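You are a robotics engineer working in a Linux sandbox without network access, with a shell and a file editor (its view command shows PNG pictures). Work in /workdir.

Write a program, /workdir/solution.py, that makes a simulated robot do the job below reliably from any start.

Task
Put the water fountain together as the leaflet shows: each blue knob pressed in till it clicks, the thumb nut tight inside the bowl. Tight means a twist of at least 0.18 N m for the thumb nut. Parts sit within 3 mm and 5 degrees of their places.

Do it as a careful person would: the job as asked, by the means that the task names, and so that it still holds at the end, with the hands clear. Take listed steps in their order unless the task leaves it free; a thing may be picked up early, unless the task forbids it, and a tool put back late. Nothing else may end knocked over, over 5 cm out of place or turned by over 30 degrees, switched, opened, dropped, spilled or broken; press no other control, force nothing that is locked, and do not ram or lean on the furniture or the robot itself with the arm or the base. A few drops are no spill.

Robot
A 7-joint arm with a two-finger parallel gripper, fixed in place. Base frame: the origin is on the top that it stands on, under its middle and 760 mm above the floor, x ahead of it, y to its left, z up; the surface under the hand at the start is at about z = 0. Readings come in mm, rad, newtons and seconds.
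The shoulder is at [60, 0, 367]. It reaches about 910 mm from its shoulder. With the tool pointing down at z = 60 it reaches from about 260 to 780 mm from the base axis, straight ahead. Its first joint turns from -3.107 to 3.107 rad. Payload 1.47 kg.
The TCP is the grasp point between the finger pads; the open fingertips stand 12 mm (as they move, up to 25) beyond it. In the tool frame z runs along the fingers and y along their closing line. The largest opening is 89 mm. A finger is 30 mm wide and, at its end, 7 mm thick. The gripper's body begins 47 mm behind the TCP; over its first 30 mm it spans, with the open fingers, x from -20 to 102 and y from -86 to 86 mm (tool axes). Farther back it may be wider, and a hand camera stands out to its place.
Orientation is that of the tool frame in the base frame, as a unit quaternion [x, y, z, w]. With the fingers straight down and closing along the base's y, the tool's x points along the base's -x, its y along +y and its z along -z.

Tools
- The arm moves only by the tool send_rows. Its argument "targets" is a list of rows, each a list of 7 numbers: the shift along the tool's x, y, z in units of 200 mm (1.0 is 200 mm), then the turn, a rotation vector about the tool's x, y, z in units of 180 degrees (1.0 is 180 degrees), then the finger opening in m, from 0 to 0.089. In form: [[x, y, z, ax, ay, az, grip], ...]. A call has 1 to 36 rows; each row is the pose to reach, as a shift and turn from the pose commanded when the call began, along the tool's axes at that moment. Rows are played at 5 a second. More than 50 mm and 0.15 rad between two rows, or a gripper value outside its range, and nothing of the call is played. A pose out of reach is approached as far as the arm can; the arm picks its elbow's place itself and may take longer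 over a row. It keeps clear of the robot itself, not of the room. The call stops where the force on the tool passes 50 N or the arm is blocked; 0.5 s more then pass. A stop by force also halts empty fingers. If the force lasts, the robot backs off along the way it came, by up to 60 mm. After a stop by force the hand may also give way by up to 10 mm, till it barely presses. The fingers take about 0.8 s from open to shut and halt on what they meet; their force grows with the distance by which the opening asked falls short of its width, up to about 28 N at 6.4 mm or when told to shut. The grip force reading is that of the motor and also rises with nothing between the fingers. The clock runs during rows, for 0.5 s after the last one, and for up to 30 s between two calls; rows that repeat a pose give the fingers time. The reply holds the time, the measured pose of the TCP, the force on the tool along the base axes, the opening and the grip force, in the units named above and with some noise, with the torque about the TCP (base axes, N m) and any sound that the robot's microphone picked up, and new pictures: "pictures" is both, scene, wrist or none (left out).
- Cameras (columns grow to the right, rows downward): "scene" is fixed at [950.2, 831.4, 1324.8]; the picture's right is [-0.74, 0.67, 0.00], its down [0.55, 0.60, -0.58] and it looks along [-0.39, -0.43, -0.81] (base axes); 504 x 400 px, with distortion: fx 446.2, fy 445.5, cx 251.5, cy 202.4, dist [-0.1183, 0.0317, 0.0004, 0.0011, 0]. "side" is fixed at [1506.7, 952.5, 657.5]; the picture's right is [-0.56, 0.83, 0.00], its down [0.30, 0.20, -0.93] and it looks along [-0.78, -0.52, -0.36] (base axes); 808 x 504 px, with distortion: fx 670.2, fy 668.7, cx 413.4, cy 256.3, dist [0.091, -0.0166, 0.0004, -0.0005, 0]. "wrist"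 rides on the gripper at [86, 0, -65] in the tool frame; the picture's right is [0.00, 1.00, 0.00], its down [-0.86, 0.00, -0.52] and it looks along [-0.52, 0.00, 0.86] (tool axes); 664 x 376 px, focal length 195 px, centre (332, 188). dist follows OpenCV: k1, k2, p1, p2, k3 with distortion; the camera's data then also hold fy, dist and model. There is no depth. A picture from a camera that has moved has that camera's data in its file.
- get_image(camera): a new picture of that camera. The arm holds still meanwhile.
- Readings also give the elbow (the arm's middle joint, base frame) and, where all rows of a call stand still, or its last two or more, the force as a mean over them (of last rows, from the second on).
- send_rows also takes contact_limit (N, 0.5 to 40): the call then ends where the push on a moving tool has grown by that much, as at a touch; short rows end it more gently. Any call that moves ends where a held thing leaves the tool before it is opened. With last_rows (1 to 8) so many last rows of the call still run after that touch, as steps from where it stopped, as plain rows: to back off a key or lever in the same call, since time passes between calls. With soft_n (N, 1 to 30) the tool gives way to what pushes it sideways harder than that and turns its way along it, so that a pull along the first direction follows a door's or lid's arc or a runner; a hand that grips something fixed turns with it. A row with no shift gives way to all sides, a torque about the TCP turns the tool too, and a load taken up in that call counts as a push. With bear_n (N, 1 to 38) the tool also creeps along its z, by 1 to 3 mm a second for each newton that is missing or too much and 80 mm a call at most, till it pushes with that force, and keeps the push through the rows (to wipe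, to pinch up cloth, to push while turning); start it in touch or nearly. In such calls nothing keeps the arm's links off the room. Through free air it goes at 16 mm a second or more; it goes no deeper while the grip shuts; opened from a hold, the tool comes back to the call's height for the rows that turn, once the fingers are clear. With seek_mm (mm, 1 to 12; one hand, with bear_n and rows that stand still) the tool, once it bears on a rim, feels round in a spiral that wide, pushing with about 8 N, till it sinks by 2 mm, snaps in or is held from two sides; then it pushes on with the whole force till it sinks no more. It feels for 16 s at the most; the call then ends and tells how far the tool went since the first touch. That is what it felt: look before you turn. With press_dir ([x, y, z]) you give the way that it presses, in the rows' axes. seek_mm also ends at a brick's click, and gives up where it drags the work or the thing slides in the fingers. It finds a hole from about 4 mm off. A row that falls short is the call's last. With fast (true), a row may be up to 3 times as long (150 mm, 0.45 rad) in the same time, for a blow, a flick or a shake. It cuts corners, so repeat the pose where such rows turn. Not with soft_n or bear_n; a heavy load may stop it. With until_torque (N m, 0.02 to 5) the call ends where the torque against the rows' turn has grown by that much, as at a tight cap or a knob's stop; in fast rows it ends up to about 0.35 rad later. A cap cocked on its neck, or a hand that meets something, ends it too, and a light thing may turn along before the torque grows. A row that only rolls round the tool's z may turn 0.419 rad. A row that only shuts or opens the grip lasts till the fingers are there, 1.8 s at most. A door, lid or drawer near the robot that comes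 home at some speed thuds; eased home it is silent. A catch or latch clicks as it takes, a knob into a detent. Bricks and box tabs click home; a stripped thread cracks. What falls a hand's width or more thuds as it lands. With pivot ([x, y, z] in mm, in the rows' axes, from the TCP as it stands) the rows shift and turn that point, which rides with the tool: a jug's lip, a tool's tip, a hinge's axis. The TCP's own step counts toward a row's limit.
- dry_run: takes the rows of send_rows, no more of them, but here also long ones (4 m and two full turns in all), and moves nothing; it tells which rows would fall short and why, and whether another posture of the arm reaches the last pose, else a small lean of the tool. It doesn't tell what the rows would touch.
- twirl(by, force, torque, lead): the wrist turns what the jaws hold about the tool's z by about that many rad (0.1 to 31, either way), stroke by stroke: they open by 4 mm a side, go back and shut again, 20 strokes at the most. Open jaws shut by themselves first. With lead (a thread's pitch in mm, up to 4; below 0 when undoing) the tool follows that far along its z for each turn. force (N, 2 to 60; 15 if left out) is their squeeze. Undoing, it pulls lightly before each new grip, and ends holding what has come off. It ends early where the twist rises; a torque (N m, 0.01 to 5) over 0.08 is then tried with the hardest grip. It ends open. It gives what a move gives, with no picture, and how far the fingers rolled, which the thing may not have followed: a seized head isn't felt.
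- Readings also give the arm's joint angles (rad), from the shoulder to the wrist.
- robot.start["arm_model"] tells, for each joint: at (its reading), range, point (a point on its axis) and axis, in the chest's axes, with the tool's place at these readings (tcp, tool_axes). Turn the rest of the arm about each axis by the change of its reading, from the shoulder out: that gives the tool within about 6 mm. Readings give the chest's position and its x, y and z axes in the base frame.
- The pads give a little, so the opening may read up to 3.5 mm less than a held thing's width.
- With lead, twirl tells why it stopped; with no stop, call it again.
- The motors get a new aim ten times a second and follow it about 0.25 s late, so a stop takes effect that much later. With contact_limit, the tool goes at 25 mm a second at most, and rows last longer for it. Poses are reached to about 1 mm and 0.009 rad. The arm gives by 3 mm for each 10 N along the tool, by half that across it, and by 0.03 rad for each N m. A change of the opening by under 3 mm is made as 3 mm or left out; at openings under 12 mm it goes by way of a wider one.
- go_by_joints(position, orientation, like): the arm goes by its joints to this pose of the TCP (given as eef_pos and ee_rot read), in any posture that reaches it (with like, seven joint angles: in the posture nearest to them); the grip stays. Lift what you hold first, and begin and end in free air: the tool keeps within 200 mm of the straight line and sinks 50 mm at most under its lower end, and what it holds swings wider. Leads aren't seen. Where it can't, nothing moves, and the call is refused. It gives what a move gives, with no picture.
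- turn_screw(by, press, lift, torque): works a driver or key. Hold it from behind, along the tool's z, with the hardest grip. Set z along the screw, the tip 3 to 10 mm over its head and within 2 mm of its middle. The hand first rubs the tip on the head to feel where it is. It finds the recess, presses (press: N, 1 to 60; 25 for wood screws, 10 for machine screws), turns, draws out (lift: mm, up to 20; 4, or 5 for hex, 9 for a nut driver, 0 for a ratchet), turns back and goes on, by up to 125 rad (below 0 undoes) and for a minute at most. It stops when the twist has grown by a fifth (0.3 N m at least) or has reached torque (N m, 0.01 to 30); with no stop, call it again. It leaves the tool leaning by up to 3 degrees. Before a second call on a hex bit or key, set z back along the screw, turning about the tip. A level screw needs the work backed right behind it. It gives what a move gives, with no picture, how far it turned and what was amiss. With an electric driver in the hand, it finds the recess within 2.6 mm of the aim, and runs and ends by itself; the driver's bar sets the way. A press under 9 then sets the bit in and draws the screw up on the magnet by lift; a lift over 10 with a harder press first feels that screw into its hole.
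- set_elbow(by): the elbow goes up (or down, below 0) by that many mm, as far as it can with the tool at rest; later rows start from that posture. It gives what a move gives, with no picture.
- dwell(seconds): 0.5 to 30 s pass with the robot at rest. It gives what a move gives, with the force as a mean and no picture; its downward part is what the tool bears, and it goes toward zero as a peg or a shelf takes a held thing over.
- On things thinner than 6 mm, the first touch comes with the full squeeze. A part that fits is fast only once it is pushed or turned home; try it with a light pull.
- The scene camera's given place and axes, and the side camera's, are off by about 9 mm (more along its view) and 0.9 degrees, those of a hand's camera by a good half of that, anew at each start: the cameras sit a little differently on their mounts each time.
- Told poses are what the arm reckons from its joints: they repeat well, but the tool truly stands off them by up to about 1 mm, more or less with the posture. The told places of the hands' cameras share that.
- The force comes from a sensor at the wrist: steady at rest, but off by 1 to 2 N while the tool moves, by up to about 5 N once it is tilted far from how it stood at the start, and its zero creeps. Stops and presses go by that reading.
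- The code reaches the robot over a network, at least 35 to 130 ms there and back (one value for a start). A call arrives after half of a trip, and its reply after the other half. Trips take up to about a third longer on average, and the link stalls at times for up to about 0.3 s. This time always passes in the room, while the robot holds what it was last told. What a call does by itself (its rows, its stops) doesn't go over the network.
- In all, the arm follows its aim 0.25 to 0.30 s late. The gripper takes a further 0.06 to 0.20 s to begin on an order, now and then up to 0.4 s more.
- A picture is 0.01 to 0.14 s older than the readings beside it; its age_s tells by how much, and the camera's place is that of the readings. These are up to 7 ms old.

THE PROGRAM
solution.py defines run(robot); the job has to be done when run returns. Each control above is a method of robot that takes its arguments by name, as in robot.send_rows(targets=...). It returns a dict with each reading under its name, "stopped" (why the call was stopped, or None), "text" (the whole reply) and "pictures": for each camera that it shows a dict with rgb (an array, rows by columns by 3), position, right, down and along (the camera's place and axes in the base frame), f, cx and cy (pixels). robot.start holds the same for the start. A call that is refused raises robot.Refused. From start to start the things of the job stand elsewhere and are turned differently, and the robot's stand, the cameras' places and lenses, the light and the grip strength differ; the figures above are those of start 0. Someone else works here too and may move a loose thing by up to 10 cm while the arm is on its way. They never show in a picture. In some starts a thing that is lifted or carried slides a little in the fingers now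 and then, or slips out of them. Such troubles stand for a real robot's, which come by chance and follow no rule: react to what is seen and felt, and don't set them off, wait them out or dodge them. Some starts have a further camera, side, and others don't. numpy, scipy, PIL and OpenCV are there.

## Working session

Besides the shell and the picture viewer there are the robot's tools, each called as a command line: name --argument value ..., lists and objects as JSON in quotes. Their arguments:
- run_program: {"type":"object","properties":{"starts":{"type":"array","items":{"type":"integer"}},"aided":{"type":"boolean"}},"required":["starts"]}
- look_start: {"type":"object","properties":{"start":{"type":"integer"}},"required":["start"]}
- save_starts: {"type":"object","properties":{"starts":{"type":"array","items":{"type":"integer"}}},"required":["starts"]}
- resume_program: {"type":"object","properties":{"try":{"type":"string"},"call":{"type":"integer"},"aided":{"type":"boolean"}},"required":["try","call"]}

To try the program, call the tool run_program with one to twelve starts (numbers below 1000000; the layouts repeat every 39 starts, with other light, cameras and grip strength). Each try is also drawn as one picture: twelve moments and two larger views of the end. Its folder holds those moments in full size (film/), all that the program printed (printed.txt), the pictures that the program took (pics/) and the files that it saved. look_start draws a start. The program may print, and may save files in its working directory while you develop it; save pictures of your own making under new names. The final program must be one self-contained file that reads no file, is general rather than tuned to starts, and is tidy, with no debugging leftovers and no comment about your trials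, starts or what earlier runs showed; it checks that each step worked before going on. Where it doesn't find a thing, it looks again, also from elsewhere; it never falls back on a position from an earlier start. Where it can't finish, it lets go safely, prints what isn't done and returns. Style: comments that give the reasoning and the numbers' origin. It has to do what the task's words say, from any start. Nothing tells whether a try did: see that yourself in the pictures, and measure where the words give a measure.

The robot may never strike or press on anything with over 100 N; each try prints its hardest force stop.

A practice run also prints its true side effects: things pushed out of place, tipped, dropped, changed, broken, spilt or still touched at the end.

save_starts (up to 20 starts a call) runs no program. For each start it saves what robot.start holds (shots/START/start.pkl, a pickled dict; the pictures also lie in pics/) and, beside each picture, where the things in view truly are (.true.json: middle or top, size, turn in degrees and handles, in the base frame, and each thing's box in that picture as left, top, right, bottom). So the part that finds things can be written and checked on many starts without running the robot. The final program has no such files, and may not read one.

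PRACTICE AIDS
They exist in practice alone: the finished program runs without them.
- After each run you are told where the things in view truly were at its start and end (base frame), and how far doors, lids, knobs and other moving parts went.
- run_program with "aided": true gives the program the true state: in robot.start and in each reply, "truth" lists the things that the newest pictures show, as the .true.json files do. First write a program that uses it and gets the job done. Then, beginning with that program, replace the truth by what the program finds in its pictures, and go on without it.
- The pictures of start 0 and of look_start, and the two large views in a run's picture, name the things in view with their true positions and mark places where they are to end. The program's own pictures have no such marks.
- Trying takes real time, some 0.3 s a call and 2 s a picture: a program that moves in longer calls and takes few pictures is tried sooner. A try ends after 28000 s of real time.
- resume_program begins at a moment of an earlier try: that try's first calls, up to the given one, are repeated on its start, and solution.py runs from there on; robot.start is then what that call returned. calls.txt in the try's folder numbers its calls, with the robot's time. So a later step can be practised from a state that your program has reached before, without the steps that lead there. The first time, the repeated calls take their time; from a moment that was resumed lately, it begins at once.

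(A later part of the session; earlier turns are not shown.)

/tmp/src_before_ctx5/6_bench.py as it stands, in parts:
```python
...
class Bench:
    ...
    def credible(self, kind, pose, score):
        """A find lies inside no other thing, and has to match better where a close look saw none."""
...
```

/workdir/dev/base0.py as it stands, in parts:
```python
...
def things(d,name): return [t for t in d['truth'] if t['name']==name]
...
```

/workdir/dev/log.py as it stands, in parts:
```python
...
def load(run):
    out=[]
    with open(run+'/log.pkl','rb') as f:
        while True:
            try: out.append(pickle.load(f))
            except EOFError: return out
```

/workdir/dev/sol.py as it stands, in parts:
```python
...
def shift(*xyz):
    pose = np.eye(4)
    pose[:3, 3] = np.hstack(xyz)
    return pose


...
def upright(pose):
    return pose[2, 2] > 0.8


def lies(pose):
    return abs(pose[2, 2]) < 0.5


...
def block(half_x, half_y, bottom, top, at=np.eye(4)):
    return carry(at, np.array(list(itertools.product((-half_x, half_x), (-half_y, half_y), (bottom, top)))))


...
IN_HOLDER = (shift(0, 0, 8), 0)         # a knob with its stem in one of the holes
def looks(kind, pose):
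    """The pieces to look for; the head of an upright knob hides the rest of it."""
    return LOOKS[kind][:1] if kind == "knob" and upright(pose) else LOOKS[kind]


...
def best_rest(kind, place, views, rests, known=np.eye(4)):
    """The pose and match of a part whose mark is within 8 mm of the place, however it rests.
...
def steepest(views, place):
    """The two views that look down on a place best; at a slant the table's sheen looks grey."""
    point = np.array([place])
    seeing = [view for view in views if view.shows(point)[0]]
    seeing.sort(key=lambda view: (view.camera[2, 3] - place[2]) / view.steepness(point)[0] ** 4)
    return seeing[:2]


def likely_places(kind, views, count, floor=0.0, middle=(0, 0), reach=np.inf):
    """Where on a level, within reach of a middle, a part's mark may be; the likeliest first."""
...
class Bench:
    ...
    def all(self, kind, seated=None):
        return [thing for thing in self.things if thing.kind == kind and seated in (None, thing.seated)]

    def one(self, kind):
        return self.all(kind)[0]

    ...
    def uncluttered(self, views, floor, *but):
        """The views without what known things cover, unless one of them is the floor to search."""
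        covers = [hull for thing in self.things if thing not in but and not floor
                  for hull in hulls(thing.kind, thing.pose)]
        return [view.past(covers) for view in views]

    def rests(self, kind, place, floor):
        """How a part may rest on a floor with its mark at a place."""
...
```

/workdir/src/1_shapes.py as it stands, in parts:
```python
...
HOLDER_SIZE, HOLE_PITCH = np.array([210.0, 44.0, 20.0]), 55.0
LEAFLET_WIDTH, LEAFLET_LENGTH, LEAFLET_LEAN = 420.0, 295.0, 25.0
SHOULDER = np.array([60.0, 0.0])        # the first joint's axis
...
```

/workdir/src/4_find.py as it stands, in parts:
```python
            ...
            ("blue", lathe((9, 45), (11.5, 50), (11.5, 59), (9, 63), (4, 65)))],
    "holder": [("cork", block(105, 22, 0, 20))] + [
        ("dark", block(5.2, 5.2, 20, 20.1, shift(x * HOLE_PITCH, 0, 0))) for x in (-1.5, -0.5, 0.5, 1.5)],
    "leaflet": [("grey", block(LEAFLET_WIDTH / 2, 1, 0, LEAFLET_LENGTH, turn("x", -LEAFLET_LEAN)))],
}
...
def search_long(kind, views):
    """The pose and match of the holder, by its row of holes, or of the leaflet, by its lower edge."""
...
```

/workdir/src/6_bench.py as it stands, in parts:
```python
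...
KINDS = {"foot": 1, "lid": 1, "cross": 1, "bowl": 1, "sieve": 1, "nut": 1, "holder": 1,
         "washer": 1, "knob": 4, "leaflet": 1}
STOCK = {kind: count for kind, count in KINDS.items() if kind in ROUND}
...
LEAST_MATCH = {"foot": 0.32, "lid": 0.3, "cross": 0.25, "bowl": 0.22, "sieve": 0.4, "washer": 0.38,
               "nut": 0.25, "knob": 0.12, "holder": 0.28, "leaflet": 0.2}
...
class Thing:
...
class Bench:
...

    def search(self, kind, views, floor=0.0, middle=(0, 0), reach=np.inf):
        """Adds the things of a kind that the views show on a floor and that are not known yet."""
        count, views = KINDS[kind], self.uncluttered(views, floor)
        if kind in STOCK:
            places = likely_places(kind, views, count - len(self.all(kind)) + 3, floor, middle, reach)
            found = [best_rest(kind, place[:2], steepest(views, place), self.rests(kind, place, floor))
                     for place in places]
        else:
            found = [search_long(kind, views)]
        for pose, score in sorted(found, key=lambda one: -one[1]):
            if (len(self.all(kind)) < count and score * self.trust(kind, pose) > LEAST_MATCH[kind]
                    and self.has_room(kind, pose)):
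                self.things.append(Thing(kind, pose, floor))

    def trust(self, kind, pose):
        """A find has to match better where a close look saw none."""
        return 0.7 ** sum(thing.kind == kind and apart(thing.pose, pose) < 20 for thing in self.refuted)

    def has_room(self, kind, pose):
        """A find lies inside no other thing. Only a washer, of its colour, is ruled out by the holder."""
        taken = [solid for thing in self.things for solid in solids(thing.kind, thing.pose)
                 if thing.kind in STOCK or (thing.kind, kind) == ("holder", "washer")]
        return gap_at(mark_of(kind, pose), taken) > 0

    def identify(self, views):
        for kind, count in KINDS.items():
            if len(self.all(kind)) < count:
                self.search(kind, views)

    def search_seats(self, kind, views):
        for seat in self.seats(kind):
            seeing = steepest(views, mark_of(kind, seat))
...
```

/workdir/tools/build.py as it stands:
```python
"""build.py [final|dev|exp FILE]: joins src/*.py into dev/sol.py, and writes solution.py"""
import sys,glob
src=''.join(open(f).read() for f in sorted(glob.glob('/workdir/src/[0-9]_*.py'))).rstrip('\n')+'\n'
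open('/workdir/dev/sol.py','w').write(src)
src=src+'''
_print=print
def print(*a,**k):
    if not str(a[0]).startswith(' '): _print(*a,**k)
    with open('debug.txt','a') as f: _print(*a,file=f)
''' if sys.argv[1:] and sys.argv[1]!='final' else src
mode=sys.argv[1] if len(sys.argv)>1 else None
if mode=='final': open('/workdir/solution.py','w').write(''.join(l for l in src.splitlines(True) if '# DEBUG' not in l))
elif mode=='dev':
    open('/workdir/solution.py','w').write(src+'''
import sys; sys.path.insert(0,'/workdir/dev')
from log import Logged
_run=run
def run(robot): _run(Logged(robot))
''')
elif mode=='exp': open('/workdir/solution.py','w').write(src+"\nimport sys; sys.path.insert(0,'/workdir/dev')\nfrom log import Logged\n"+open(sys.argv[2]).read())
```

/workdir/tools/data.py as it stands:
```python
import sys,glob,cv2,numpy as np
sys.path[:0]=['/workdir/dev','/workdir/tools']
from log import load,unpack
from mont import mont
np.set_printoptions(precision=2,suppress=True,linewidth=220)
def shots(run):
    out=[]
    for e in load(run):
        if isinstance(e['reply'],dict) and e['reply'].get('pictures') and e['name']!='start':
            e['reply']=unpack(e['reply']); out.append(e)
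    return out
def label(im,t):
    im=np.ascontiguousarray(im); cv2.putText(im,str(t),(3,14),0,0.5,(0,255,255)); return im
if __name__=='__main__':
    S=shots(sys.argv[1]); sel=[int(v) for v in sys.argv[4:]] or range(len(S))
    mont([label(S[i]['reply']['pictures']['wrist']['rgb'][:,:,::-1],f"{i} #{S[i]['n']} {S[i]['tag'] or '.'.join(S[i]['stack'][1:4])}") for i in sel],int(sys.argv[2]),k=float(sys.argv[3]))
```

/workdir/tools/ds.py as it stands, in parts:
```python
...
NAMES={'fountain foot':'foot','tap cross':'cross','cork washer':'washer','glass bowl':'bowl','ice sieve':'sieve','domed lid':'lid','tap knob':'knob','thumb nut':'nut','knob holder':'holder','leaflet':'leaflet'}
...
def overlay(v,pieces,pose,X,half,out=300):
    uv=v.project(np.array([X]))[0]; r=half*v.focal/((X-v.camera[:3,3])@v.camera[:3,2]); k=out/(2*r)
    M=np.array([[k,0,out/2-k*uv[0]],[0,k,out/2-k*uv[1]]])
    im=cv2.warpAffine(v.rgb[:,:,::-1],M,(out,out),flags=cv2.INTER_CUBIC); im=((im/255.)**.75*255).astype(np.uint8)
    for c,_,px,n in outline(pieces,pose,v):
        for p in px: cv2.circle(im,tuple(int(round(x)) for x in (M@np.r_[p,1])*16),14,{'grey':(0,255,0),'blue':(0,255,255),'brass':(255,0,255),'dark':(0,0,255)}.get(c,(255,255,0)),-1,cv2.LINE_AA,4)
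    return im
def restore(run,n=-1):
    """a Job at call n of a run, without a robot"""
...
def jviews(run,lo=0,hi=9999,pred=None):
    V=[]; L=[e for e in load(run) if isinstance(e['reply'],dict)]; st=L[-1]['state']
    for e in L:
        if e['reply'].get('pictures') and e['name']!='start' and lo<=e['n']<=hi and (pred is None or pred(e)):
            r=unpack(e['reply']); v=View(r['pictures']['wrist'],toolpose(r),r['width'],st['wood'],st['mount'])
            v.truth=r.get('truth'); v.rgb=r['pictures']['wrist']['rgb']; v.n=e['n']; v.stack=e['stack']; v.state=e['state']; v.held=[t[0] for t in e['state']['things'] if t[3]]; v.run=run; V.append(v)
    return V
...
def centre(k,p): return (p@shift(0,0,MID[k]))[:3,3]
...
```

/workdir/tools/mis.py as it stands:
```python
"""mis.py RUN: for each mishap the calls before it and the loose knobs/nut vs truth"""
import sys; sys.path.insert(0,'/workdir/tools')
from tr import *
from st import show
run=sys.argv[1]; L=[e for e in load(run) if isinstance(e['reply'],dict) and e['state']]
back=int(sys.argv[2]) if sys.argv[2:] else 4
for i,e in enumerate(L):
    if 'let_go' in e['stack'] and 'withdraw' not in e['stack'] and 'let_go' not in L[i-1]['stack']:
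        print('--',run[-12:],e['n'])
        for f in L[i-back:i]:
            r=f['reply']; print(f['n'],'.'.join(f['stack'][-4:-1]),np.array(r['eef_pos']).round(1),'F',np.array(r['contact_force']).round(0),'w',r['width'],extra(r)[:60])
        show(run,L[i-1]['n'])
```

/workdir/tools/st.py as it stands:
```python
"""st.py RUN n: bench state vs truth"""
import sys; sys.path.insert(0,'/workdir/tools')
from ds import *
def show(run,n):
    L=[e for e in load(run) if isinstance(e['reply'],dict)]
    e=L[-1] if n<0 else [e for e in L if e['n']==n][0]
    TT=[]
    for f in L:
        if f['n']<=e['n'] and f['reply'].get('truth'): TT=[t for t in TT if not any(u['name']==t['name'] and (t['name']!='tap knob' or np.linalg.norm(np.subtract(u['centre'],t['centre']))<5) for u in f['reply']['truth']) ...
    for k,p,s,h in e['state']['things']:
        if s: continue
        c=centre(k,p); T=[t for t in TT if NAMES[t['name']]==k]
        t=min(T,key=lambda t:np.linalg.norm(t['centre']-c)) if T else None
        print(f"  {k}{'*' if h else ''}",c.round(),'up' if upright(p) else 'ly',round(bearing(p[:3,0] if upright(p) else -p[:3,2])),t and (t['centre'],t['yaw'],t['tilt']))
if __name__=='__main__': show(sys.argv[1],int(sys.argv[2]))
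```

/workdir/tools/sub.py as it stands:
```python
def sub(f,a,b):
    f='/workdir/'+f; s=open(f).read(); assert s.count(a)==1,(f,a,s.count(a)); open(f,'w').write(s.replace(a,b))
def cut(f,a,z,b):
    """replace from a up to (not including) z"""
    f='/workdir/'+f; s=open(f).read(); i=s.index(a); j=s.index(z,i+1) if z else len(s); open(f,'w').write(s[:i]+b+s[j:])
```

run_program --starts '[1000,1001,1002,1003,1004,1005]'

```text
start 1000: the program ran to its end; ended at 977 s after 481 calls; force stops 0; side effects: none; picture: runs/045_start1000/film.png
truly, at the start (base frame, mm): fountain foot middle [344.0, 50.0, 80.0], turned 92.0 degrees; tap cross middle [389.0, -160.0, 19.0], turned 139.0 degrees; cork washer middle [239.0, -399.0, 4.0], turned 97.0 degrees; glass bowl middle [195.0, -280.0, 38.0], turned 90.0 degrees; ice sieve middle [328.0, 379.0, 16.0], turned 90.0 degrees; domed lid middle [332.0, 218.0, 33.0], turned 85.0 degrees; tap knob middle [205.0, 522.0, 12.0], turned -173.0 degrees; tap knob middle [352.0, 493.0, 12.0], turned 129.0 degrees; tap knob middle [204.0, 145.0, 12.0], turned -5.0 degrees; tap knob middle [309.0, 511.0, 12.0], turned 45.0 degrees; thumb nut middle [319.0, -353.0, 16.0], turned -63.0 degrees
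truly, at the end (base frame, mm): fountain foot middle [344.0, 50.0, 80.0], turned 92.0 degrees; tap cross middle [345.0, 50.0, 118.0], turned -178.0 degrees; cork washer middle [345.0, 50.0, 141.0], turned -112.0 degrees; glass bowl middle [345.0, 50.0, 182.0], turned -164.0 degrees; ice sieve middle [344.0, 50.0, 220.0], turned 63.0 degrees; domed lid middle [344.0, 51.0, 248.0], turned 57.0 degrees; tap knob middle [348.0, -42.0, 142.0], turned -11.0 degrees; tap knob middle [437.0, 53.0, 142.0], turned 7.0 degrees; tap knob middle [253.0, 47.0, 142.0], turned 63.0 degrees; tap knob middle [342.0, 142.0, 142.0], turned 62.0 degrees; thumb nut middle [344.0, 50.0, 174.0], turned 47.0 degrees
The fountain is put together.

start 1001: the program ran to its end; ended at 1001 s after 484 calls; force stops 0; side effects: none; picture: runs/045_start1001/film.png
truly, at the start (base frame, mm): fountain foot middle [392.0, 197.0, 80.0], turned 86.0 degrees; tap cross middle [415.0, 0.0, 19.0], turned 135.0 degrees; cork washer middle [349.0, -202.0, 4.0], turned 128.0 degrees; glass bowl middle [268.0, -50.0, 38.0], turned 78.0 degrees; ice sieve middle [385.0, 525.0, 16.0], turned 90.0 degrees; domed lid middle [430.0, 362.0, 33.0], turned 90.0 degrees; tap knob middle [289.0, 647.0, 12.0], turned -73.0 degrees; tap knob middle [337.0, 362.0, 12.0], turned -51.0 degrees; tap knob middle [287.0, 351.0, 12.0], turned 45.0 degrees; tap knob middle [294.0, 473.0, 12.0], turned -119.0 degrees; thumb nut middle [310.0, -278.0, 16.0], turned 141.0 degrees
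truly, at the end (base frame, mm): fountain foot middle [392.0, 197.0, 80.0], turned 84.0 degrees; tap cross middle [393.0, 197.0, 118.0], turned 174.0 degrees; cork washer middle [393.0, 197.0, 141.0], turned -164.0 degrees; glass bowl middle [393.0, 198.0, 182.0], turned -154.0 degrees; ice sieve middle [394.0, 199.0, 220.0], turned 56.0 degrees; domed lid middle [393.0, 198.0, 248.0], turned 101.0 degrees; tap knob middle [484.0, 187.0, 142.0], turned -4.0 degrees; tap knob middle [403.0, 289.0, 142.0], turned 77.0 degrees; tap knob middle [383.0, 106.0, 142.0], turned -1.0 degrees; tap knob middle [301.0, 207.0, 142.0], turned 58.0 degrees; thumb nut middle [392.0, 197.0, 174.0], turned -45.0 degrees
The fountain is put together.

start 1002: the program ran to its end; ended at 921 s after 446 calls; force stops 0; side effects: none; picture: runs/045_start1002/film.png
truly, at the start (base frame, mm): fountain foot middle [391.0, 198.0, 80.0], turned 92.0 degrees; tap cross middle [448.0, -44.0, 19.0], turned 133.0 degrees; cork washer middle [267.0, -312.0, 4.0], turned -135.0 degrees; glass bowl middle [245.0, -130.0, 38.0], turned 90.0 degrees; ice sieve middle [381.0, 543.0, 16.0], turned 90.0 degrees; domed lid middle [414.0, 361.0, 33.0], turned 90.0 degrees; tap knob middle [302.0, 376.0, 12.0], turned 108.0 degrees; tap knob middle [355.0, 657.0, 12.0], turned 32.0 degrees; tap knob middle [249.0, 393.0, 12.0], turned 114.0 degrees; tap knob middle [291.0, 676.0, 12.0], turned 11.0 degrees; thumb nut middle [379.0, -244.0, 16.0], turned 78.0 degrees; knob holder middle [260.0, 540.0, 10.0], turned 180.0 degrees; leaflet middle [67.0, 565.0, 133.0], turned 76.0 degrees
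truly, at the end (base frame, mm): fountain foot middle [390.0, 198.0, 80.0], turned 92.0 degrees; tap cross middle [390.0, 198.0, 118.0], turned -179.0 degrees; cork washer middle [390.0, 198.0, 141.0], turned -13.0 degrees; glass bowl middle [390.0, 198.0, 182.0], turned -103.0 degrees; ice sieve middle [389.0, 199.0, 220.0], turned 62.0 degrees; domed lid middle [389.0, 198.0, 248.0], turned 107.0 degrees; tap knob middle [298.0, 195.0, 142.0], turned 76.0 degrees; tap knob middle [393.0, 106.0, 142.0], turned -28.0 degrees; tap knob middle [388.0, 290.0, 142.0], turned 81.0 degrees; tap knob middle [482.0, 200.0, 142.0], turned 1.0 degrees; thumb nut middle [390.0, 198.0, 174.0], turned -12.0 degrees
The fountain is put together.

start 1003: the program ran to its end; ended at 1003 s after 489 calls; force stops 0; side effects: none; picture: runs/045_start1003/film.png
truly, at the start (base frame, mm): fountain foot middle [400.0, 90.0, 80.0], turned 90.0 degrees; tap cross middle [512.0, -106.0, 19.0], turned 160.0 degrees; cork washer middle [366.0, -316.0, 4.0], turned 84.0 degrees; glass bowl middle [266.0, -118.0, 38.0], turned 83.0 degrees; ice sieve middle [373.0, 414.0, 16.0], turned 91.0 degrees; domed lid middle [430.0, 262.0, 33.0], turned 90.0 degrees; tap knob middle [315.0, 552.0, 12.0], turned 10.0 degrees; tap knob middle [322.0, 285.0, 12.0], turned -44.0 degrees; tap knob middle [268.0, 572.0, 12.0], turned 120.0 degrees; tap knob middle [258.0, 351.0, 25.0], turned 164.0 degrees; thumb nut middle [405.0, -406.0, 16.0], turned 37.0 degrees
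truly, at the end (base frame, mm): fountain foot middle [399.0, 90.0, 80.0], turned 88.0 degrees; tap cross middle [398.0, 90.0, 118.0], turned 178.0 degrees; cork washer middle [398.0, 90.0, 141.0], turned 172.0 degrees; glass bowl middle [398.0, 90.0, 182.0], turned -144.0 degrees; ice sieve middle [398.0, 90.0, 220.0], turned 46.0 degrees; domed lid middle [399.0, 90.0, 248.0], turned 75.0 degrees; tap knob middle [396.0, -2.0, 142.0], turned -62.0 degrees; tap knob middle [490.0, 87.0, 142.0], turned -10.0 degrees; tap knob middle [401.0, 182.0, 142.0], turned 14.0 degrees; tap knob middle [306.0, 93.0, 142.0], turned 119.0 degrees; thumb nut middle [399.0, 90.0, 174.0], turned 59.0 degrees
With the knob: the fingers cannot get at the knob.
The fountain is put together.

start 1004: the program ran to its end; ended at 966 s after 488 calls; force stops 0; side effects: none; picture: runs/045_start1004/film.png
truly, at the start (base frame, mm): fountain foot middle [400.0, 140.0, 80.0], turned 90.0 degrees; tap cross middle [409.0, -62.0, 19.0], turned 136.0 degrees; cork washer middle [237.0, -287.0, 4.0], turned 25.0 degrees; glass bowl middle [262.0, -145.0, 38.0], turned 74.0 degrees; ice sieve middle [385.0, 475.0, 16.0], turned 90.0 degrees; domed lid middle [430.0, 312.0, 33.0], turned 90.0 degrees; tap knob middle [314.0, 366.0, 12.0], turned 42.0 degrees; tap knob middle [265.0, 253.0, 12.0], turned -64.0 degrees; tap knob middle [290.0, 310.0, 12.0], turned -50.0 degrees; tap knob middle [300.0, 424.0, 11.0], turned -16.0 degrees; thumb nut middle [367.0, -291.0, 16.0], turned 48.0 degrees
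truly, at the end (base frame, mm): fountain foot middle [400.0, 140.0, 80.0], turned 90.0 degrees; tap cross middle [400.0, 140.0, 118.0], turned 180.0 degrees; cork washer middle [400.0, 141.0, 141.0], turned 145.0 degrees; glass bowl middle [400.0, 140.0, 182.0], turned 44.0 degrees; ice sieve middle [400.0, 141.0, 220.0], turned 45.0 degrees; domed lid middle [400.0, 141.0, 248.0], turned 75.0 degrees; tap knob middle [308.0, 140.0, 142.0], turned 90.0 degrees; tap knob middle [400.0, 232.0, 142.0], turned 70.0 degrees; tap knob middle [400.0, 48.0, 142.0], turned -30.0 degrees; tap knob middle [492.0, 140.0, 142.0], turned 75.0 degrees; thumb nut middle [400.0, 140.0, 174.0], turned 58.0 degrees
The fountain is put together.

start 1005: the program ran to its end; ended at 1126 s after 548 calls; force stops 0; side effects: none; picture: runs/045_start1005/film.png
truly, at the start (base frame, mm): fountain foot middle [367.0, 104.0, 80.0], turned 86.0 degrees; tap cross middle [508.0, -115.0, 19.0], turned 151.0 degrees; cork washer middle [518.0, -415.0, 4.0], turned -34.0 degrees; glass bowl middle [259.0, -127.0, 38.0], turned 90.0 degrees; ice sieve middle [385.0, 425.0, 16.0], turned 90.0 degrees; domed lid middle [430.0, 262.0, 33.0], turned 90.0 degrees; tap knob middle [325.0, 540.0, 12.0], turned -31.0 degrees; tap knob middle [394.0, 537.0, 12.0], turned -130.0 degrees; tap knob middle [299.0, 403.0, 12.0], turned 93.0 degrees; tap knob middle [306.0, 322.0, 12.0], turned -120.0 degrees; thumb nut middle [317.0, -332.0, 16.0], turned -130.0 degrees; knob holder middle [260.0, 440.0, 10.0], turned 180.0 degrees; leaflet middle [81.0, 461.0, 133.0], turned 81.0 degrees
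truly, at the end (base frame, mm): fountain foot middle [367.0, 104.0, 80.0], turned 86.0 degrees; tap cross middle [367.0, 104.0, 118.0], turned 176.0 degrees; cork washer middle [367.0, 103.0, 141.0], turned 52.0 degrees; glass bowl middle [367.0, 103.0, 182.0], turned 55.0 degrees; ice sieve middle [366.0, 104.0, 220.0], turned 56.0 degrees; domed lid middle [365.0, 103.0, 248.0], turned 101.0 degrees; tap knob middle [361.0, 12.0, 142.0], turned -64.0 degrees; tap knob middle [459.0, 97.0, 142.0], turned -4.0 degrees; tap knob middle [275.0, 110.0, 142.0], turned 85.0 degrees; tap knob middle [374.0, 195.0, 142.0], turned 13.0 degrees; thumb nut middle [367.0, 104.0, 174.0], turned 54.0 degrees
The fountain is put together.
```

```bash
cd /workdir; ls runs/045_start1001 runs/045_start1001/pics | head -20; cat > /tmp/of.py <<'EOF'
import sys; sys.path.insert(0,'/workdir/tools')
from ds import *
R=[]
for run in sorted(glob.glob('/workdir/runs/0[34]*_start*')+glob.glob('/workdir/runs/02[6-9]*_start*')):
    try: L=[e for e in load(run) if isinstance(e['reply'],dict)]
    except Exception as x: continue
    if len(L)<300: continue
    P={}
    for e in L[-60:]:
        for t in e['reply'].get('truth') or []: P[NAMES[t['name']]]=t
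    if not all(k in P for k in('foot','cross','bowl','sieve','lid')) or P['lid']['centre'][2]<240: continue
    f=np.array(P['foot']['centre'][:2])
    o=[np.array(P[k]['centre'][:2])-f for k in('cross','bowl','sieve','lid')]
    R.append([np.linalg.norm(x) for x in o])
    if max(R[-1])>2.1: print(run[-12:],[x.tolist() for x in o],[P[k]['tilt'] for k in('cross','bowl','sieve','lid')])
R=np.array(R); print(len(R),R.mean(0).round(2),R.max(0).round(1))
EOF
python /tmp/of.py
```

```text
runs/045_start1001:
calls.txt
film
film.png
pics
printed.txt
solution.py

runs/045_start1001/pics:
000_scene.json
000_scene.png
000_side.json
000_side.png
000_wrist.json
000_wrist.png
006_wrist.json
006_wrist.png
009_wrist.json
009_wrist.png
012_wrist.json
026_start250 [[0.0, -1.0], [1.0, -1.0], [1.0, -2.0], [1.0, -2.0]] [0, 0, 0, 0]
028_start267 [[0.0, 0.0], [1.0, 0.0], [2.0, -1.0], [1.0, -1.0]] [0, 0, 0, 0]
031_start316 [[1.0, 0.0], [-1.0, 0.0], [-1.0, 1.0], [13.0, 11.0]] [0, 0, 0, 13]
034_start316 [[0.0, 0.0], [-1.0, 0.0], [-2.0, -1.0], [-2.0, -1.0]] [0, 0, 0, 0]
039_start403 [[0.0, 1.0], [0.0, 2.0], [1.0, 1.0], [1.0, 2.0]] [0, 0, 0, 0]
039_start404 [[0.0, 0.0], [0.0, 1.0], [-1.0, 0.0], [-2.0, 1.0]] [0, 0, 0, 0]
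042_start448 [[0.0, 0.0], [-1.0, 1.0], [-2.0, 1.0], [-2.0, 1.0]] [0, 0, 0, 0]
042_start450 [[0.0, 0.0], [1.0, 1.0], [2.0, 1.0], [1.0, 0.0]] [0, 0, 0, 0]
044_start451 [[0.0, -1.0], [-1.0, -1.0], [-1.0, -2.0], [-1.0, -2.0]] [0, 0, 0, 0]
044_start454 [[0.0, 0.0], [-1.0, 1.0], [-1.0, 1.0], [-2.0, 1.0]] [0, 0, 0, 0]
57 [0.42 0.9  0.95 1.2 ] [ 1.4  2.   2.2 17. ]
```

```bash
cd /workdir && cp solution.py /tmp/final_v1.py && cp solution.py dev/final_v1.py && python tools/build.py dev && python -c "print([(s,s%39) for s in (457,496,460,461,462,463)])"
```

```text
[(457, 28), (496, 28), (460, 31), (461, 32), (462, 33), (463, 34)]
```

run_program --starts '[457,496,460,461,462,463]' --aided true

```text
start 457: the program ran to its end; ended at 1027 s after 478 calls; force stops 0; side effects: none; picture: runs/046_start457/film.png
truly, at the start (base frame, mm): fountain foot middle [400.0, 90.0, 80.0], turned 90.0 degrees; tap cross middle [512.0, -106.0, 19.0], turned 160.0 degrees; cork washer middle [366.0, -316.0, 4.0], turned 84.0 degrees; glass bowl middle [266.0, -118.0, 38.0], turned 83.0 degrees; ice sieve middle [373.0, 414.0, 16.0], turned 91.0 degrees; domed lid middle [430.0, 262.0, 33.0], turned 90.0 degrees; tap knob middle [315.0, 552.0, 12.0], turned 10.0 degrees; tap knob middle [322.0, 285.0, 12.0], turned -44.0 degrees; tap knob middle [268.0, 572.0, 12.0], turned 120.0 degrees; tap knob middle [258.0, 351.0, 25.0], turned 164.0 degrees; thumb nut middle [405.0, -406.0, 16.0], turned 37.0 degrees
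truly, at the end (base frame, mm): fountain foot middle [400.0, 90.0, 80.0], turned 89.0 degrees; tap cross middle [400.0, 90.0, 118.0], turned 179.0 degrees; cork washer middle [401.0, 90.0, 141.0], turned 173.0 degrees; glass bowl middle [399.0, 90.0, 182.0], turned -143.0 degrees; ice sieve middle [399.0, 90.0, 220.0], turned 46.0 degrees; domed lid middle [399.0, 90.0, 248.0], turned 75.0 degrees; tap knob middle [401.0, 182.0, 142.0], turned 44.0 degrees; tap knob middle [308.0, 91.0, 142.0], turned 89.0 degrees; tap knob middle [399.0, -2.0, 142.0], turned -31.0 degrees; tap knob middle [492.0, 89.0, 142.0], turned 119.0 degrees; thumb nut middle [400.0, 90.0, 174.0], turned 57.0 degrees
The fountain is put together.

start 496: the program ran to its end; ended at 1024 s after 492 calls; force stops 0; side effects: none; picture: runs/046_start496/film.png
truly, at the start (base frame, mm): fountain foot middle [400.0, 90.0, 80.0], turned 90.0 degrees; tap cross middle [512.0, -106.0, 19.0], turned 160.0 degrees; cork washer middle [366.0, -316.0, 4.0], turned 84.0 degrees; glass bowl middle [266.0, -118.0, 38.0], turned 83.0 degrees; ice sieve middle [373.0, 414.0, 16.0], turned 91.0 degrees; domed lid middle [430.0, 262.0, 33.0], turned 90.0 degrees; tap knob middle [315.0, 552.0, 12.0], turned 10.0 degrees; tap knob middle [322.0, 285.0, 12.0], turned -44.0 degrees; tap knob middle [268.0, 572.0, 12.0], turned 120.0 degrees; tap knob middle [258.0, 351.0, 25.0], turned 164.0 degrees; thumb nut middle [405.0, -406.0, 16.0], turned 37.0 degrees
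truly, at the end (base frame, mm): fountain foot middle [400.0, 90.0, 80.0], turned 90.0 degrees; tap cross middle [401.0, 90.0, 118.0], turned 180.0 degrees; cork washer middle [401.0, 90.0, 141.0], turned 171.0 degrees; glass bowl middle [401.0, 90.0, 182.0], turned -141.0 degrees; ice sieve middle [401.0, 90.0, 220.0], turned 46.0 degrees; domed lid middle [400.0, 89.0, 248.0], turned 75.0 degrees; tap knob middle [400.0, -2.0, 142.0], turned -62.0 degrees; tap knob middle [493.0, 90.0, 142.0], turned -15.0 degrees; tap knob middle [401.0, 182.0, 142.0], turned 15.0 degrees; tap knob middle [309.0, 90.0, 142.0], turned 119.0 degrees; thumb nut middle [400.0, 90.0, 174.0], turned 56.0 degrees
With the knob: the fingers cannot get at the knob.
The fountain is put together.

start 460: the program ran to its end; ended at 919 s after 438 calls; force stops 0; side effects: none; picture: runs/046_start460/film.png
truly, at the start (base frame, mm): fountain foot middle [321.0, 2.0, 80.0], turned 91.0 degrees; tap cross middle [406.0, -243.0, 19.0], turned 136.0 degrees; cork washer middle [262.0, -534.0, 4.0], turned 113.0 degrees; glass bowl middle [195.0, -330.0, 38.0], turned 90.0 degrees; ice sieve middle [329.0, 313.0, 16.0], turned 90.0 degrees; domed lid middle [380.0, 162.0, 33.0], turned 90.0 degrees; tap knob middle [271.0, 125.0, 12.0], turned -21.0 degrees; tap knob middle [271.0, 475.0, 12.0], turned -169.0 degrees; tap knob middle [248.0, 188.0, 12.0], turned 100.0 degrees; tap knob middle [347.0, 449.0, 12.0], turned -57.0 degrees; thumb nut middle [416.0, -529.0, 16.0], turned 149.0 degrees
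truly, at the end (base frame, mm): fountain foot middle [321.0, 2.0, 80.0], turned 91.0 degrees; tap cross middle [322.0, 3.0, 118.0], turned 91.0 degrees; cork washer middle [322.0, 2.0, 141.0], turned -128.0 degrees; glass bowl middle [322.0, 2.0, 182.0], turned 164.0 degrees; ice sieve middle [321.0, 2.0, 220.0], turned 30.0 degrees; domed lid middle [321.0, 2.0, 248.0], turned 75.0 degrees; tap knob middle [230.0, 2.0, 142.0], turned 65.0 degrees; tap knob middle [322.0, -89.0, 142.0], turned -30.0 degrees; tap knob middle [321.0, 95.0, 142.0], turned 90.0 degrees; tap knob middle [414.0, 3.0, 142.0], turned 1.0 degrees; thumb nut middle [321.0, 2.0, 174.0], turned -65.0 degrees
The fountain is put together.

start 461: the program ran to its end; ended at 975 s after 488 calls; force stops 0; side effects: none; picture: runs/046_start461/film.png
truly, at the start (base frame, mm): fountain foot middle [350.0, 140.0, 80.0], turned 90.0 degrees; tap cross middle [365.0, -57.0, 19.0], turned 136.0 degrees; cork washer middle [301.0, -363.0, 4.0], turned 0.0 degrees; glass bowl middle [218.0, -158.0, 38.0], turned 100.0 degrees; ice sieve middle [335.0, 475.0, 16.0], turned 90.0 degrees; domed lid middle [380.0, 312.0, 33.0], turned 90.0 degrees; tap knob middle [208.0, 301.0, 12.0], turned -21.0 degrees; tap knob middle [283.0, 327.0, 12.0], turned 36.0 degrees; tap knob middle [321.0, 606.0, 12.0], turned -105.0 degrees; tap knob middle [242.0, 435.0, 12.0], turned -104.0 degrees; thumb nut middle [302.0, -290.0, 16.0], turned -46.0 degrees
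truly, at the end (base frame, mm): fountain foot middle [350.0, 140.0, 80.0], turned 90.0 degrees; tap cross middle [350.0, 140.0, 118.0], turned 180.0 degrees; cork washer middle [351.0, 140.0, 141.0], turned 105.0 degrees; glass bowl middle [351.0, 139.0, 182.0], turned 70.0 degrees; ice sieve middle [351.0, 140.0, 220.0], turned 47.0 degrees; domed lid middle [350.0, 140.0, 248.0], turned 90.0 degrees; tap knob middle [351.0, 232.0, 142.0], turned 30.0 degrees; tap knob middle [350.0, 48.0, 142.0], turned -60.0 degrees; tap knob middle [442.0, 140.0, 142.0], turned -30.0 degrees; tap knob middle [258.0, 140.0, 142.0], turned 58.0 degrees; thumb nut middle [350.0, 140.0, 174.0], turned 60.0 degrees
The fountain is put together.

start 462: the program ran to its end; ended at 902 s after 457 calls; force stops 0; side effects: none; picture: runs/046_start462/film.png
truly, at the start (base frame, mm): fountain foot middle [400.0, 40.0, 80.0], turned 90.0 degrees; tap cross middle [515.0, -165.0, 19.0], turned 147.0 degrees; cork washer middle [333.0, -379.0, 4.0], turned 8.0 degrees; glass bowl middle [269.0, -199.0, 38.0], turned 74.0 degrees; ice sieve middle [385.0, 375.0, 16.0], turned 90.0 degrees; domed lid middle [430.0, 212.0, 33.0], turned 90.0 degrees; tap knob middle [374.0, 473.0, 12.0], turned 88.0 degrees; tap knob middle [314.0, 278.0, 12.0], turned -1.0 degrees; tap knob middle [334.0, 211.0, 12.0], turned 87.0 degrees; tap knob middle [253.0, 563.0, 12.0], turned -135.0 degrees; thumb nut middle [273.0, -380.0, 16.0], turned -6.0 degrees
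truly, at the end (base frame, mm): fountain foot middle [400.0, 41.0, 80.0], turned 86.0 degrees; tap cross middle [400.0, 42.0, 118.0], turned 176.0 degrees; cork washer middle [401.0, 41.0, 141.0], turned 64.0 degrees; glass bowl middle [400.0, 42.0, 182.0], turned 175.0 degrees; ice sieve middle [401.0, 41.0, 220.0], turned 44.0 degrees; domed lid middle [401.0, 40.0, 248.0], turned 59.0 degrees; tap knob middle [394.0, -50.0, 142.0], turned -66.0 degrees; tap knob middle [308.0, 48.0, 142.0], turned 86.0 degrees; tap knob middle [492.0, 36.0, 142.0], turned -50.0 degrees; tap knob middle [406.0, 133.0, 142.0], turned -18.0 degrees; thumb nut middle [400.0, 41.0, 174.0], turned 6.0 degrees
The fountain is put together.

start 463: the program ran to its end; ended at 1171 s after 561 calls; force stops 0; side effects: none; picture: runs/046_start463/film.png
truly, at the start (base frame, mm): fountain foot middle [350.0, 40.0, 80.0], turned 90.0 degrees; tap cross middle [376.0, -153.0, 19.0], turned 138.0 degrees; cork washer middle [307.0, -384.0, 4.0], turned -168.0 degrees; glass bowl middle [195.0, -280.0, 38.0], turned 90.0 degrees; ice sieve middle [335.0, 375.0, 16.0], turned 90.0 degrees; domed lid middle [359.0, 211.0, 33.0], turned 94.0 degrees; tap knob middle [235.0, 323.0, 11.0], turned -57.0 degrees; tap knob middle [220.0, 188.0, 12.0], turned 95.0 degrees; tap knob middle [219.0, 242.0, 12.0], turned 65.0 degrees; tap knob middle [349.0, 473.0, 12.0], turned -127.0 degrees; thumb nut middle [201.0, -399.0, 16.0], turned 4.0 degrees
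truly, at the end (base frame, mm): fountain foot middle [350.0, 40.0, 80.0], turned 90.0 degrees; tap cross middle [350.0, 40.0, 118.0], turned 178.0 degrees; cork washer middle [351.0, 41.0, 141.0], turned -65.0 degrees; glass bowl middle [350.0, 40.0, 182.0], turned -166.0 degrees; ice sieve middle [351.0, 40.0, 220.0], turned 47.0 degrees; domed lid middle [351.0, 39.0, 248.0], turned 79.0 degrees; tap knob middle [353.0, 132.0, 142.0], turned 101.0 degrees; tap knob middle [347.0, -52.0, 142.0], turned -62.0 degrees; tap knob middle [258.0, 43.0, 142.0], turned 58.0 degrees; tap knob middle [442.0, 37.0, 142.0], turned 1.0 degrees; thumb nut middle [350.0, 40.0, 174.0], turned 45.0 degrees
The fountain is put together.
```

```bash
cd /workdir; grep -n "twist\|twirled\|pull" runs/046_start462/debug.txt | tail -5 | cut -c1-160; python - <<'EOF'
import sys; sys.path.insert(0,'/workdir/tools')
from ds import *
L=[e for e in load('/workdir/runs/046_start462') if isinstance(e['reply'],dict)]
last=None
for e in L:
    for t in e['reply'].get('truth') or []:
        if t['name']=='fountain foot' and e['reply'].get('pictures') and (t['centre'],t['yaw'])!=last: last=(t['centre'],t['yaw']); print(e['n'],e['stack'],last)
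EOF
grep -n -B12 -A3 "cannot get" runs/046_start496/debug.txt | cut -c1-120; python tools/mis.py runs/046_start496 6 | cut -c1-150
```

```text
43: twirled [-0.11 -0.22  0.23  2.66  0.08  0.7   1.44] 204.3 None
44: twirled [-0.11 -0.23  0.23  2.67  0.08  0.69  1.43] 204.1 None
45: twirled [-0.11 -0.22  0.23  2.66  0.08  0.7   1.44] 203.8 None
46: twirled [ 0.1  -0.22  0.01  2.67  0.01  0.69 -0.32] 202.6 the twist at the wrist rose to the torque asked for
47: twists [0.   0.07 0.17 0.07 0.21 0.12 0.23 0.25 0.48]
0 [] ([400.0, 40.0, 80.0], 90.0)
62 ['put_on', 'step', 'fasten', 'settle', 'arrived', 'look', 'send'] ([400.0, 39.0, 80.0], 89.0)
207 ['put_on', 'step', 'take', 'look', 'send'] ([400.0, 39.0, 80.0], 90.0)
407 ['put_on', 'step', 'fasten', 'look', 'send'] ([400.0, 41.0, 80.0], 86.0)
15- pitch -2 [-0.2 -0.   0. ]
16- over knob -2.1 5.1 0.01
17- snap 22
18- sockets 0.32 [-1.   0.1]
19- near knob [0.39 0.3 ]
20- pitch 0 [-0.1 -0.2 -0.2]
21- sockets 0.32 [-1.   0.1]
22- near knob [0.52 0.58]
23- pitch 4 [ 0.4 -0.   0.2]
24- over knob -2.8 4.3 0.02
25- snap 18
26- sockets 0.31 [-1.8 -0.1]
27:With the knob: the fingers cannot get at the knob.
28- foot [-1.4 -0.7] 0.44
29- sockets 0.31 [-1.8 -0.1]
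30- near knob [0.34 0.2 ]
-- 046_start496 212
206 step.fasten.line [509.3  80.1 202.3] F [-0. -0.  0.] w 35.1 
207 find_sockets.look_from.go [502.8  87.6 227. ] F [-0. -0.  0.] w 35.1 
208 find_sockets.look_from.go [478.7  84.7 241. ] F [-0. -0.  0.] w 35.1 
209 find_sockets.look_from.go [439.   68.2 241. ] F [-0. -0. -0.] w 35.1 
210 find_sockets.look_from.go [387.8  41.1 224.1] F [-0. -1.  0.] w 35.1 
211 find_sockets.look_from.look [387.8  41.1 224. ] F [-0. -1.  0.] w 35.1 
  leaflet [194. 520.   0.] up 85 ([99.0, 532.0, 133.0], 85.0, 0)
  lid [430. 262.  33.] up 0 ([430.0, 262.0, 33.0], 90.0, 0)
  bowl [ 265. -119.   38.] up 0 ([266.0, -118.0, 38.0], 83.0, 0)
  sieve [374. 415.  16.] up 0 ([373.0, 414.0, 16.0], 91.0, 0)
  nut [ 406. -406.   16.] ly 126 ([405.0, -406.0, 16.0], 37.0, 93)
  holder [258. 378.  10.] up 93 ([257.0, 379.0, 10.0], -177.0, 0)
  washer [ 367. -317.    4.] up 0 ([366.0, -316.0, 4.0], 84.0, 0)
  knob [255. 399.  11.] ly 100 ([258.0, 351.0, 25.0], 164.0, 0)
```

```bash
cd /workdir && cat > /tmp/u10.py <<'EOF'
import sys; sys.path.insert(0,'/workdir/tools')
from ds import *
run='/workdir/runs/046_start496'
L=[e for e in load(run) if isinstance(e['reply'],dict)]
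last=None
for e in L[:260]:
    s=sorted((t[1][:3,3].round().tolist(),'ly' if lies(t[1]) else 'up') for t in (e.get('state') or {}).get('things',[]) if t[0]=='knob' and not t[2] and 320<t[1][1,3]<480)
    if s!=last: last=s; print(e['n'],e['stack'][-3:],s)
J=restore(run,60); B=J.bench
V=jviews(run,0,42); print(len(V))
B.things=[t for t in B.things if t.kind not in('knob','leaflet')]
views=B.uncluttered(V,0)
places=likely_places('knob',views,7)
ims=[]
for p in places:
    pose,score=best_rest('knob',p[:2],steepest(views,p),B.rests('knob',p,0))
    print(p.round(),centre('knob',pose).round(),lies(pose),round(score,2),len(B.rests('knob',p,0)))
    if 320<p[1]<480:
        for v in steepest(views,p): ims.append(overlay(v,looks('knob',pose),pose,p,70,330))
cv2.imwrite('/tmp/o.png',np.hstack(ims[:4]))
EOF
python /tmp/u10.py
```

```text
0 [] []
24 ['travel', 'line', 'send'] [([260.0, 350.0, 8.0], 'up')]
42 ['take', 'go', 'travel'] [([252.0, 416.0, 11.0], 'ly')]
235 ['look_from', 'go', 'travel'] [([258.0, 350.0, 8.0], 'up')]
245 ['take', 'line', 'send'] [([259.0, 351.0, 8.0], 'up')]
10
[271. 563.  11.] [268. 571.  11.] True 0.26 2
[313. 293.  11.] [321. 285.  11.] True 0.32 2
[307. 551.  11.] [315. 552.  11.] True 0.21 2
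[250. 359.  11.] [255. 362.  11.] True 0.12 2
[256. 338.  11.] [246. 348.  11.] True 0.11 2
[247. 380.  11.] [255. 399.  11.] True 0.16 2
```

View /tmp/o.png

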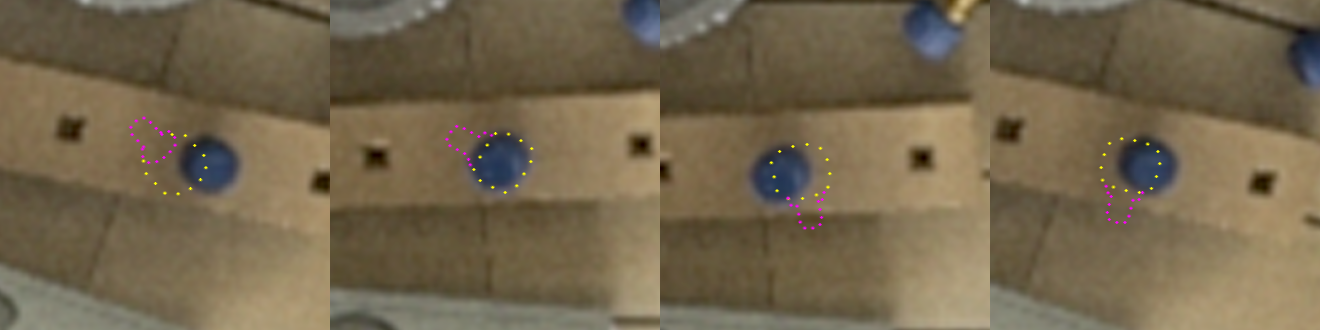

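```bash
cd /workdir && cat > /tmp/u11.py <<'EOF'
import sys; sys.path.insert(0,'/workdir/tools')
from ds import *
full=[];empty=[];miss=[]
for run in sorted(glob.glob('/workdir/runs/0[34]*_start*')+glob.glob('/workdir/runs/02[5-9]*_start*')):
    try: L=[e for e in load(run) if isinstance(e['reply'],dict)]
    except Exception as x: continue
    if len(L)<300 or 'truth' not in L[0]['reply']: continue
    n=[e['n'] for e in L if 'take' in e['stack']][0]
    del L
    J=restore(run,n); B=J.bench
    if not B.all('holder'): continue
    V=jviews(run,0,n); T=[t for v in V for t in v.truth if t['name']=='tap knob' and t['tilt']<45]
    known=[t for t in B.things if t.kind=='knob' and upright(t.pose)]
    B.things=[t for t in B.things if t.kind not in('knob','leaflet')]
    views=B.uncluttered(V,0)
    for x in(-1.5,-.5,.5,1.5):
        p=(B.one('holder').pose@shift(x*55,0,33))[:3,3]
        pose,s=best_rest('knob',p[:2],steepest(views,p),[IN_HOLDER])
        isfull=any(np.linalg.norm(t['centre'][:2]-p[:2])<10 for t in T)
        (full if isfull else empty).append(round(float(s),2))
        if isfull and not any(np.linalg.norm(k.pose[:2,3]-p[:2])<10 for k in known): miss.append(run[-12:])
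print(sorted(full)); print(sorted(empty)[-25:],len(empty)); print(miss)
EOF
timeout 570 python /tmp/u11.py
```

```text
[0.24, 0.25, 0.32, 0.33, 0.35, 0.36, 0.37, 0.41, 0.42]
[0.0, 0.0, 0.0, 0.0, 0.0, 0.0, 0.0, 0.0, 0.0, 0.0, 0.0, 0.0, 0.0, 0.0, 0.0, 0.0, 0.0, 0.0, 0.0, 0.0, 0.0, 0.0, 0.0, 0.0, 0.0] 283
['026_start253', '030_start301', '046_start496']
```

```bash
cd /workdir && cat > /tmp/e5.py <<'EOF'
import sys; sys.path.insert(0,'/workdir/tools')
from sub import *
f='src/6_bench.py'
cut(f,'    def search(self, kind','    def trust(self','''    def search(self, kind, views, floor=0.0, middle=(0, 0), reach=np.inf):
        """Adds the things of a kind that the views show on a floor and that are not known yet."""
        views = self.uncluttered(views, floor)
        if kind in STOCK:
            count = KINDS[kind] - len(self.all(kind)) + 3
            found = [best_rest(kind, place[:2], steepest(views, place), self.rests(kind, place, floor))
                     for place in likely_places(kind, views, count, floor, middle, reach)]
        else:
            found = [search_long(kind, views)]
        self.admit(kind, found, floor)

    def search_holder(self, views):
        """A knob that stands in the holder is too high to show at its place among those on the table."""
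        views = self.uncluttered(views, 0)
        holes = [(holder.pose @ hole)[:3, 3] for holder in self.all("holder") for hole in HOLES]
        self.admit("knob", [best_rest("knob", at[:2], steepest(views, at), [IN_HOLDER]) for at in holes], 0)

    def admit(self, kind, found, floor):
        """Takes the best of some poses and their matches for things, as far as they are credible."""
        for pose, score in sorted(found, key=lambda one: -one[1]):
            if (len(self.all(kind)) < KINDS[kind] and score * self.trust(kind, pose) > LEAST_MATCH[kind]
                    and self.has_room(kind, pose)):
                self.things.append(Thing(kind, pose, floor))

''')
sub(f,'''        for kind, count in KINDS.items():
            if len(self.all(kind)) < count:
                self.search(kind, views)
''','''        for kind, count in KINDS.items():
            if kind == "knob":
                self.search_holder(views)
            if len(self.all(kind)) < count:
                self.search(kind, views)
''')
sub('src/1_shapes.py','''LEAFLET_WIDTH, LEAFLET_LENGTH''','''HOLES = [shift(x * HOLE_PITCH, 0, 20) for x in (-1.5, -0.5, 0.5, 1.5)]
LEAFLET_WIDTH, LEAFLET_LENGTH''')
sub('src/4_find.py','''    "holder": [("cork", block(105, 22, 0, 20))] + [
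        ("dark", block(5.2, 5.2, 20, 20.1, shift(x * HOLE_PITCH, 0, 0))) for x in (-1.5, -0.5, 0.5, 1.5)],
''','''    "holder": [("cork", block(105, 22, 0, 20))] + [("dark", block(5.2, 5.2, 0, 0.1, at)) for at in HOLES],
''')
EOF
python /tmp/e5.py; cat > /tmp/u12.py <<'EOF'
import sys; sys.path.insert(0,'/workdir/tools')
from ds import *
runs=sorted(glob.glob('/workdir/runs/04[1246]*_start*'))+['/workdir/runs/026_start253','/workdir/runs/030_start301']
for run in runs:
    L=[e for e in load(run) if isinstance(e['reply'],dict)]
    n=[e['n'] for e in L if 'take' in e['stack']][0]; del L
    J=restore(run,n); B=J.bench
    V=jviews(run,0,n)[-10:]
    B.things=B.all('foot'); t0=time.time(); B.identify(V); out=[]
    for t in B.things:
        if t.kind in('leaflet',): continue
        d=min([np.linalg.norm(x['centre']-centre(t.kind,t.pose)) for v in V for x in v.truth if NAMES[x['name']]==t.kind]+[999])
        if d>6: out.append((t.kind,round(d)))
    print(run[-12:],len(B.things),sum(t.kind=='knob' and upright(t.pose) for t in B.things),out,round(time.time()-t0,1),flush=True)
EOF
timeout 570 python /tmp/u12.py
```

```text
041_start410 13 0 [] 6.0
041_start413 13 0 [] 6.3
041_start414 13 0 [] 6.1
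041_start415 13 0 [] 6.0
041_start416 13 0 [] 6.1
041_start440 13 0 [] 6.0
042_start444 13 0 [] 5.9
042_start445 13 0 [] 5.7
042_start446 13 0 [] 5.9
042_start447 13 0 [] 6.4
042_start448 13 1 [] 6.2
042_start450 13 0 [] 7.1
044_start444 13 0 [('nut', 14)] 6.9
044_start451 13 0 [] 6.1
044_start452 13 0 [] 5.9
044_start453 13 0 [('nut', 13)] 6.3
044_start454 13 0 [] 6.6
044_start455 13 0 [] 5.8
046_start457 13 1 [('knob', 11)] 5.8
046_start460 13 0 [] 5.9
046_start461 13 0 [] 5.9
046_start462 13 0 [] 6.1
046_start463 13 0 [] 5.7
046_start496 13 1 [] 5.8
026_start253 13 1 [] 6.0
030_start301 13 1 [] 5.7
```

```bash
cd /workdir && python tools/build.py final && awk 'length>108' solution.py | wc -l; md5sum solution.py; cp solution.py dev/final_v2.py
```

```text
0
5ca4517f5153d5fc472ab14ec520b262  solution.py
```

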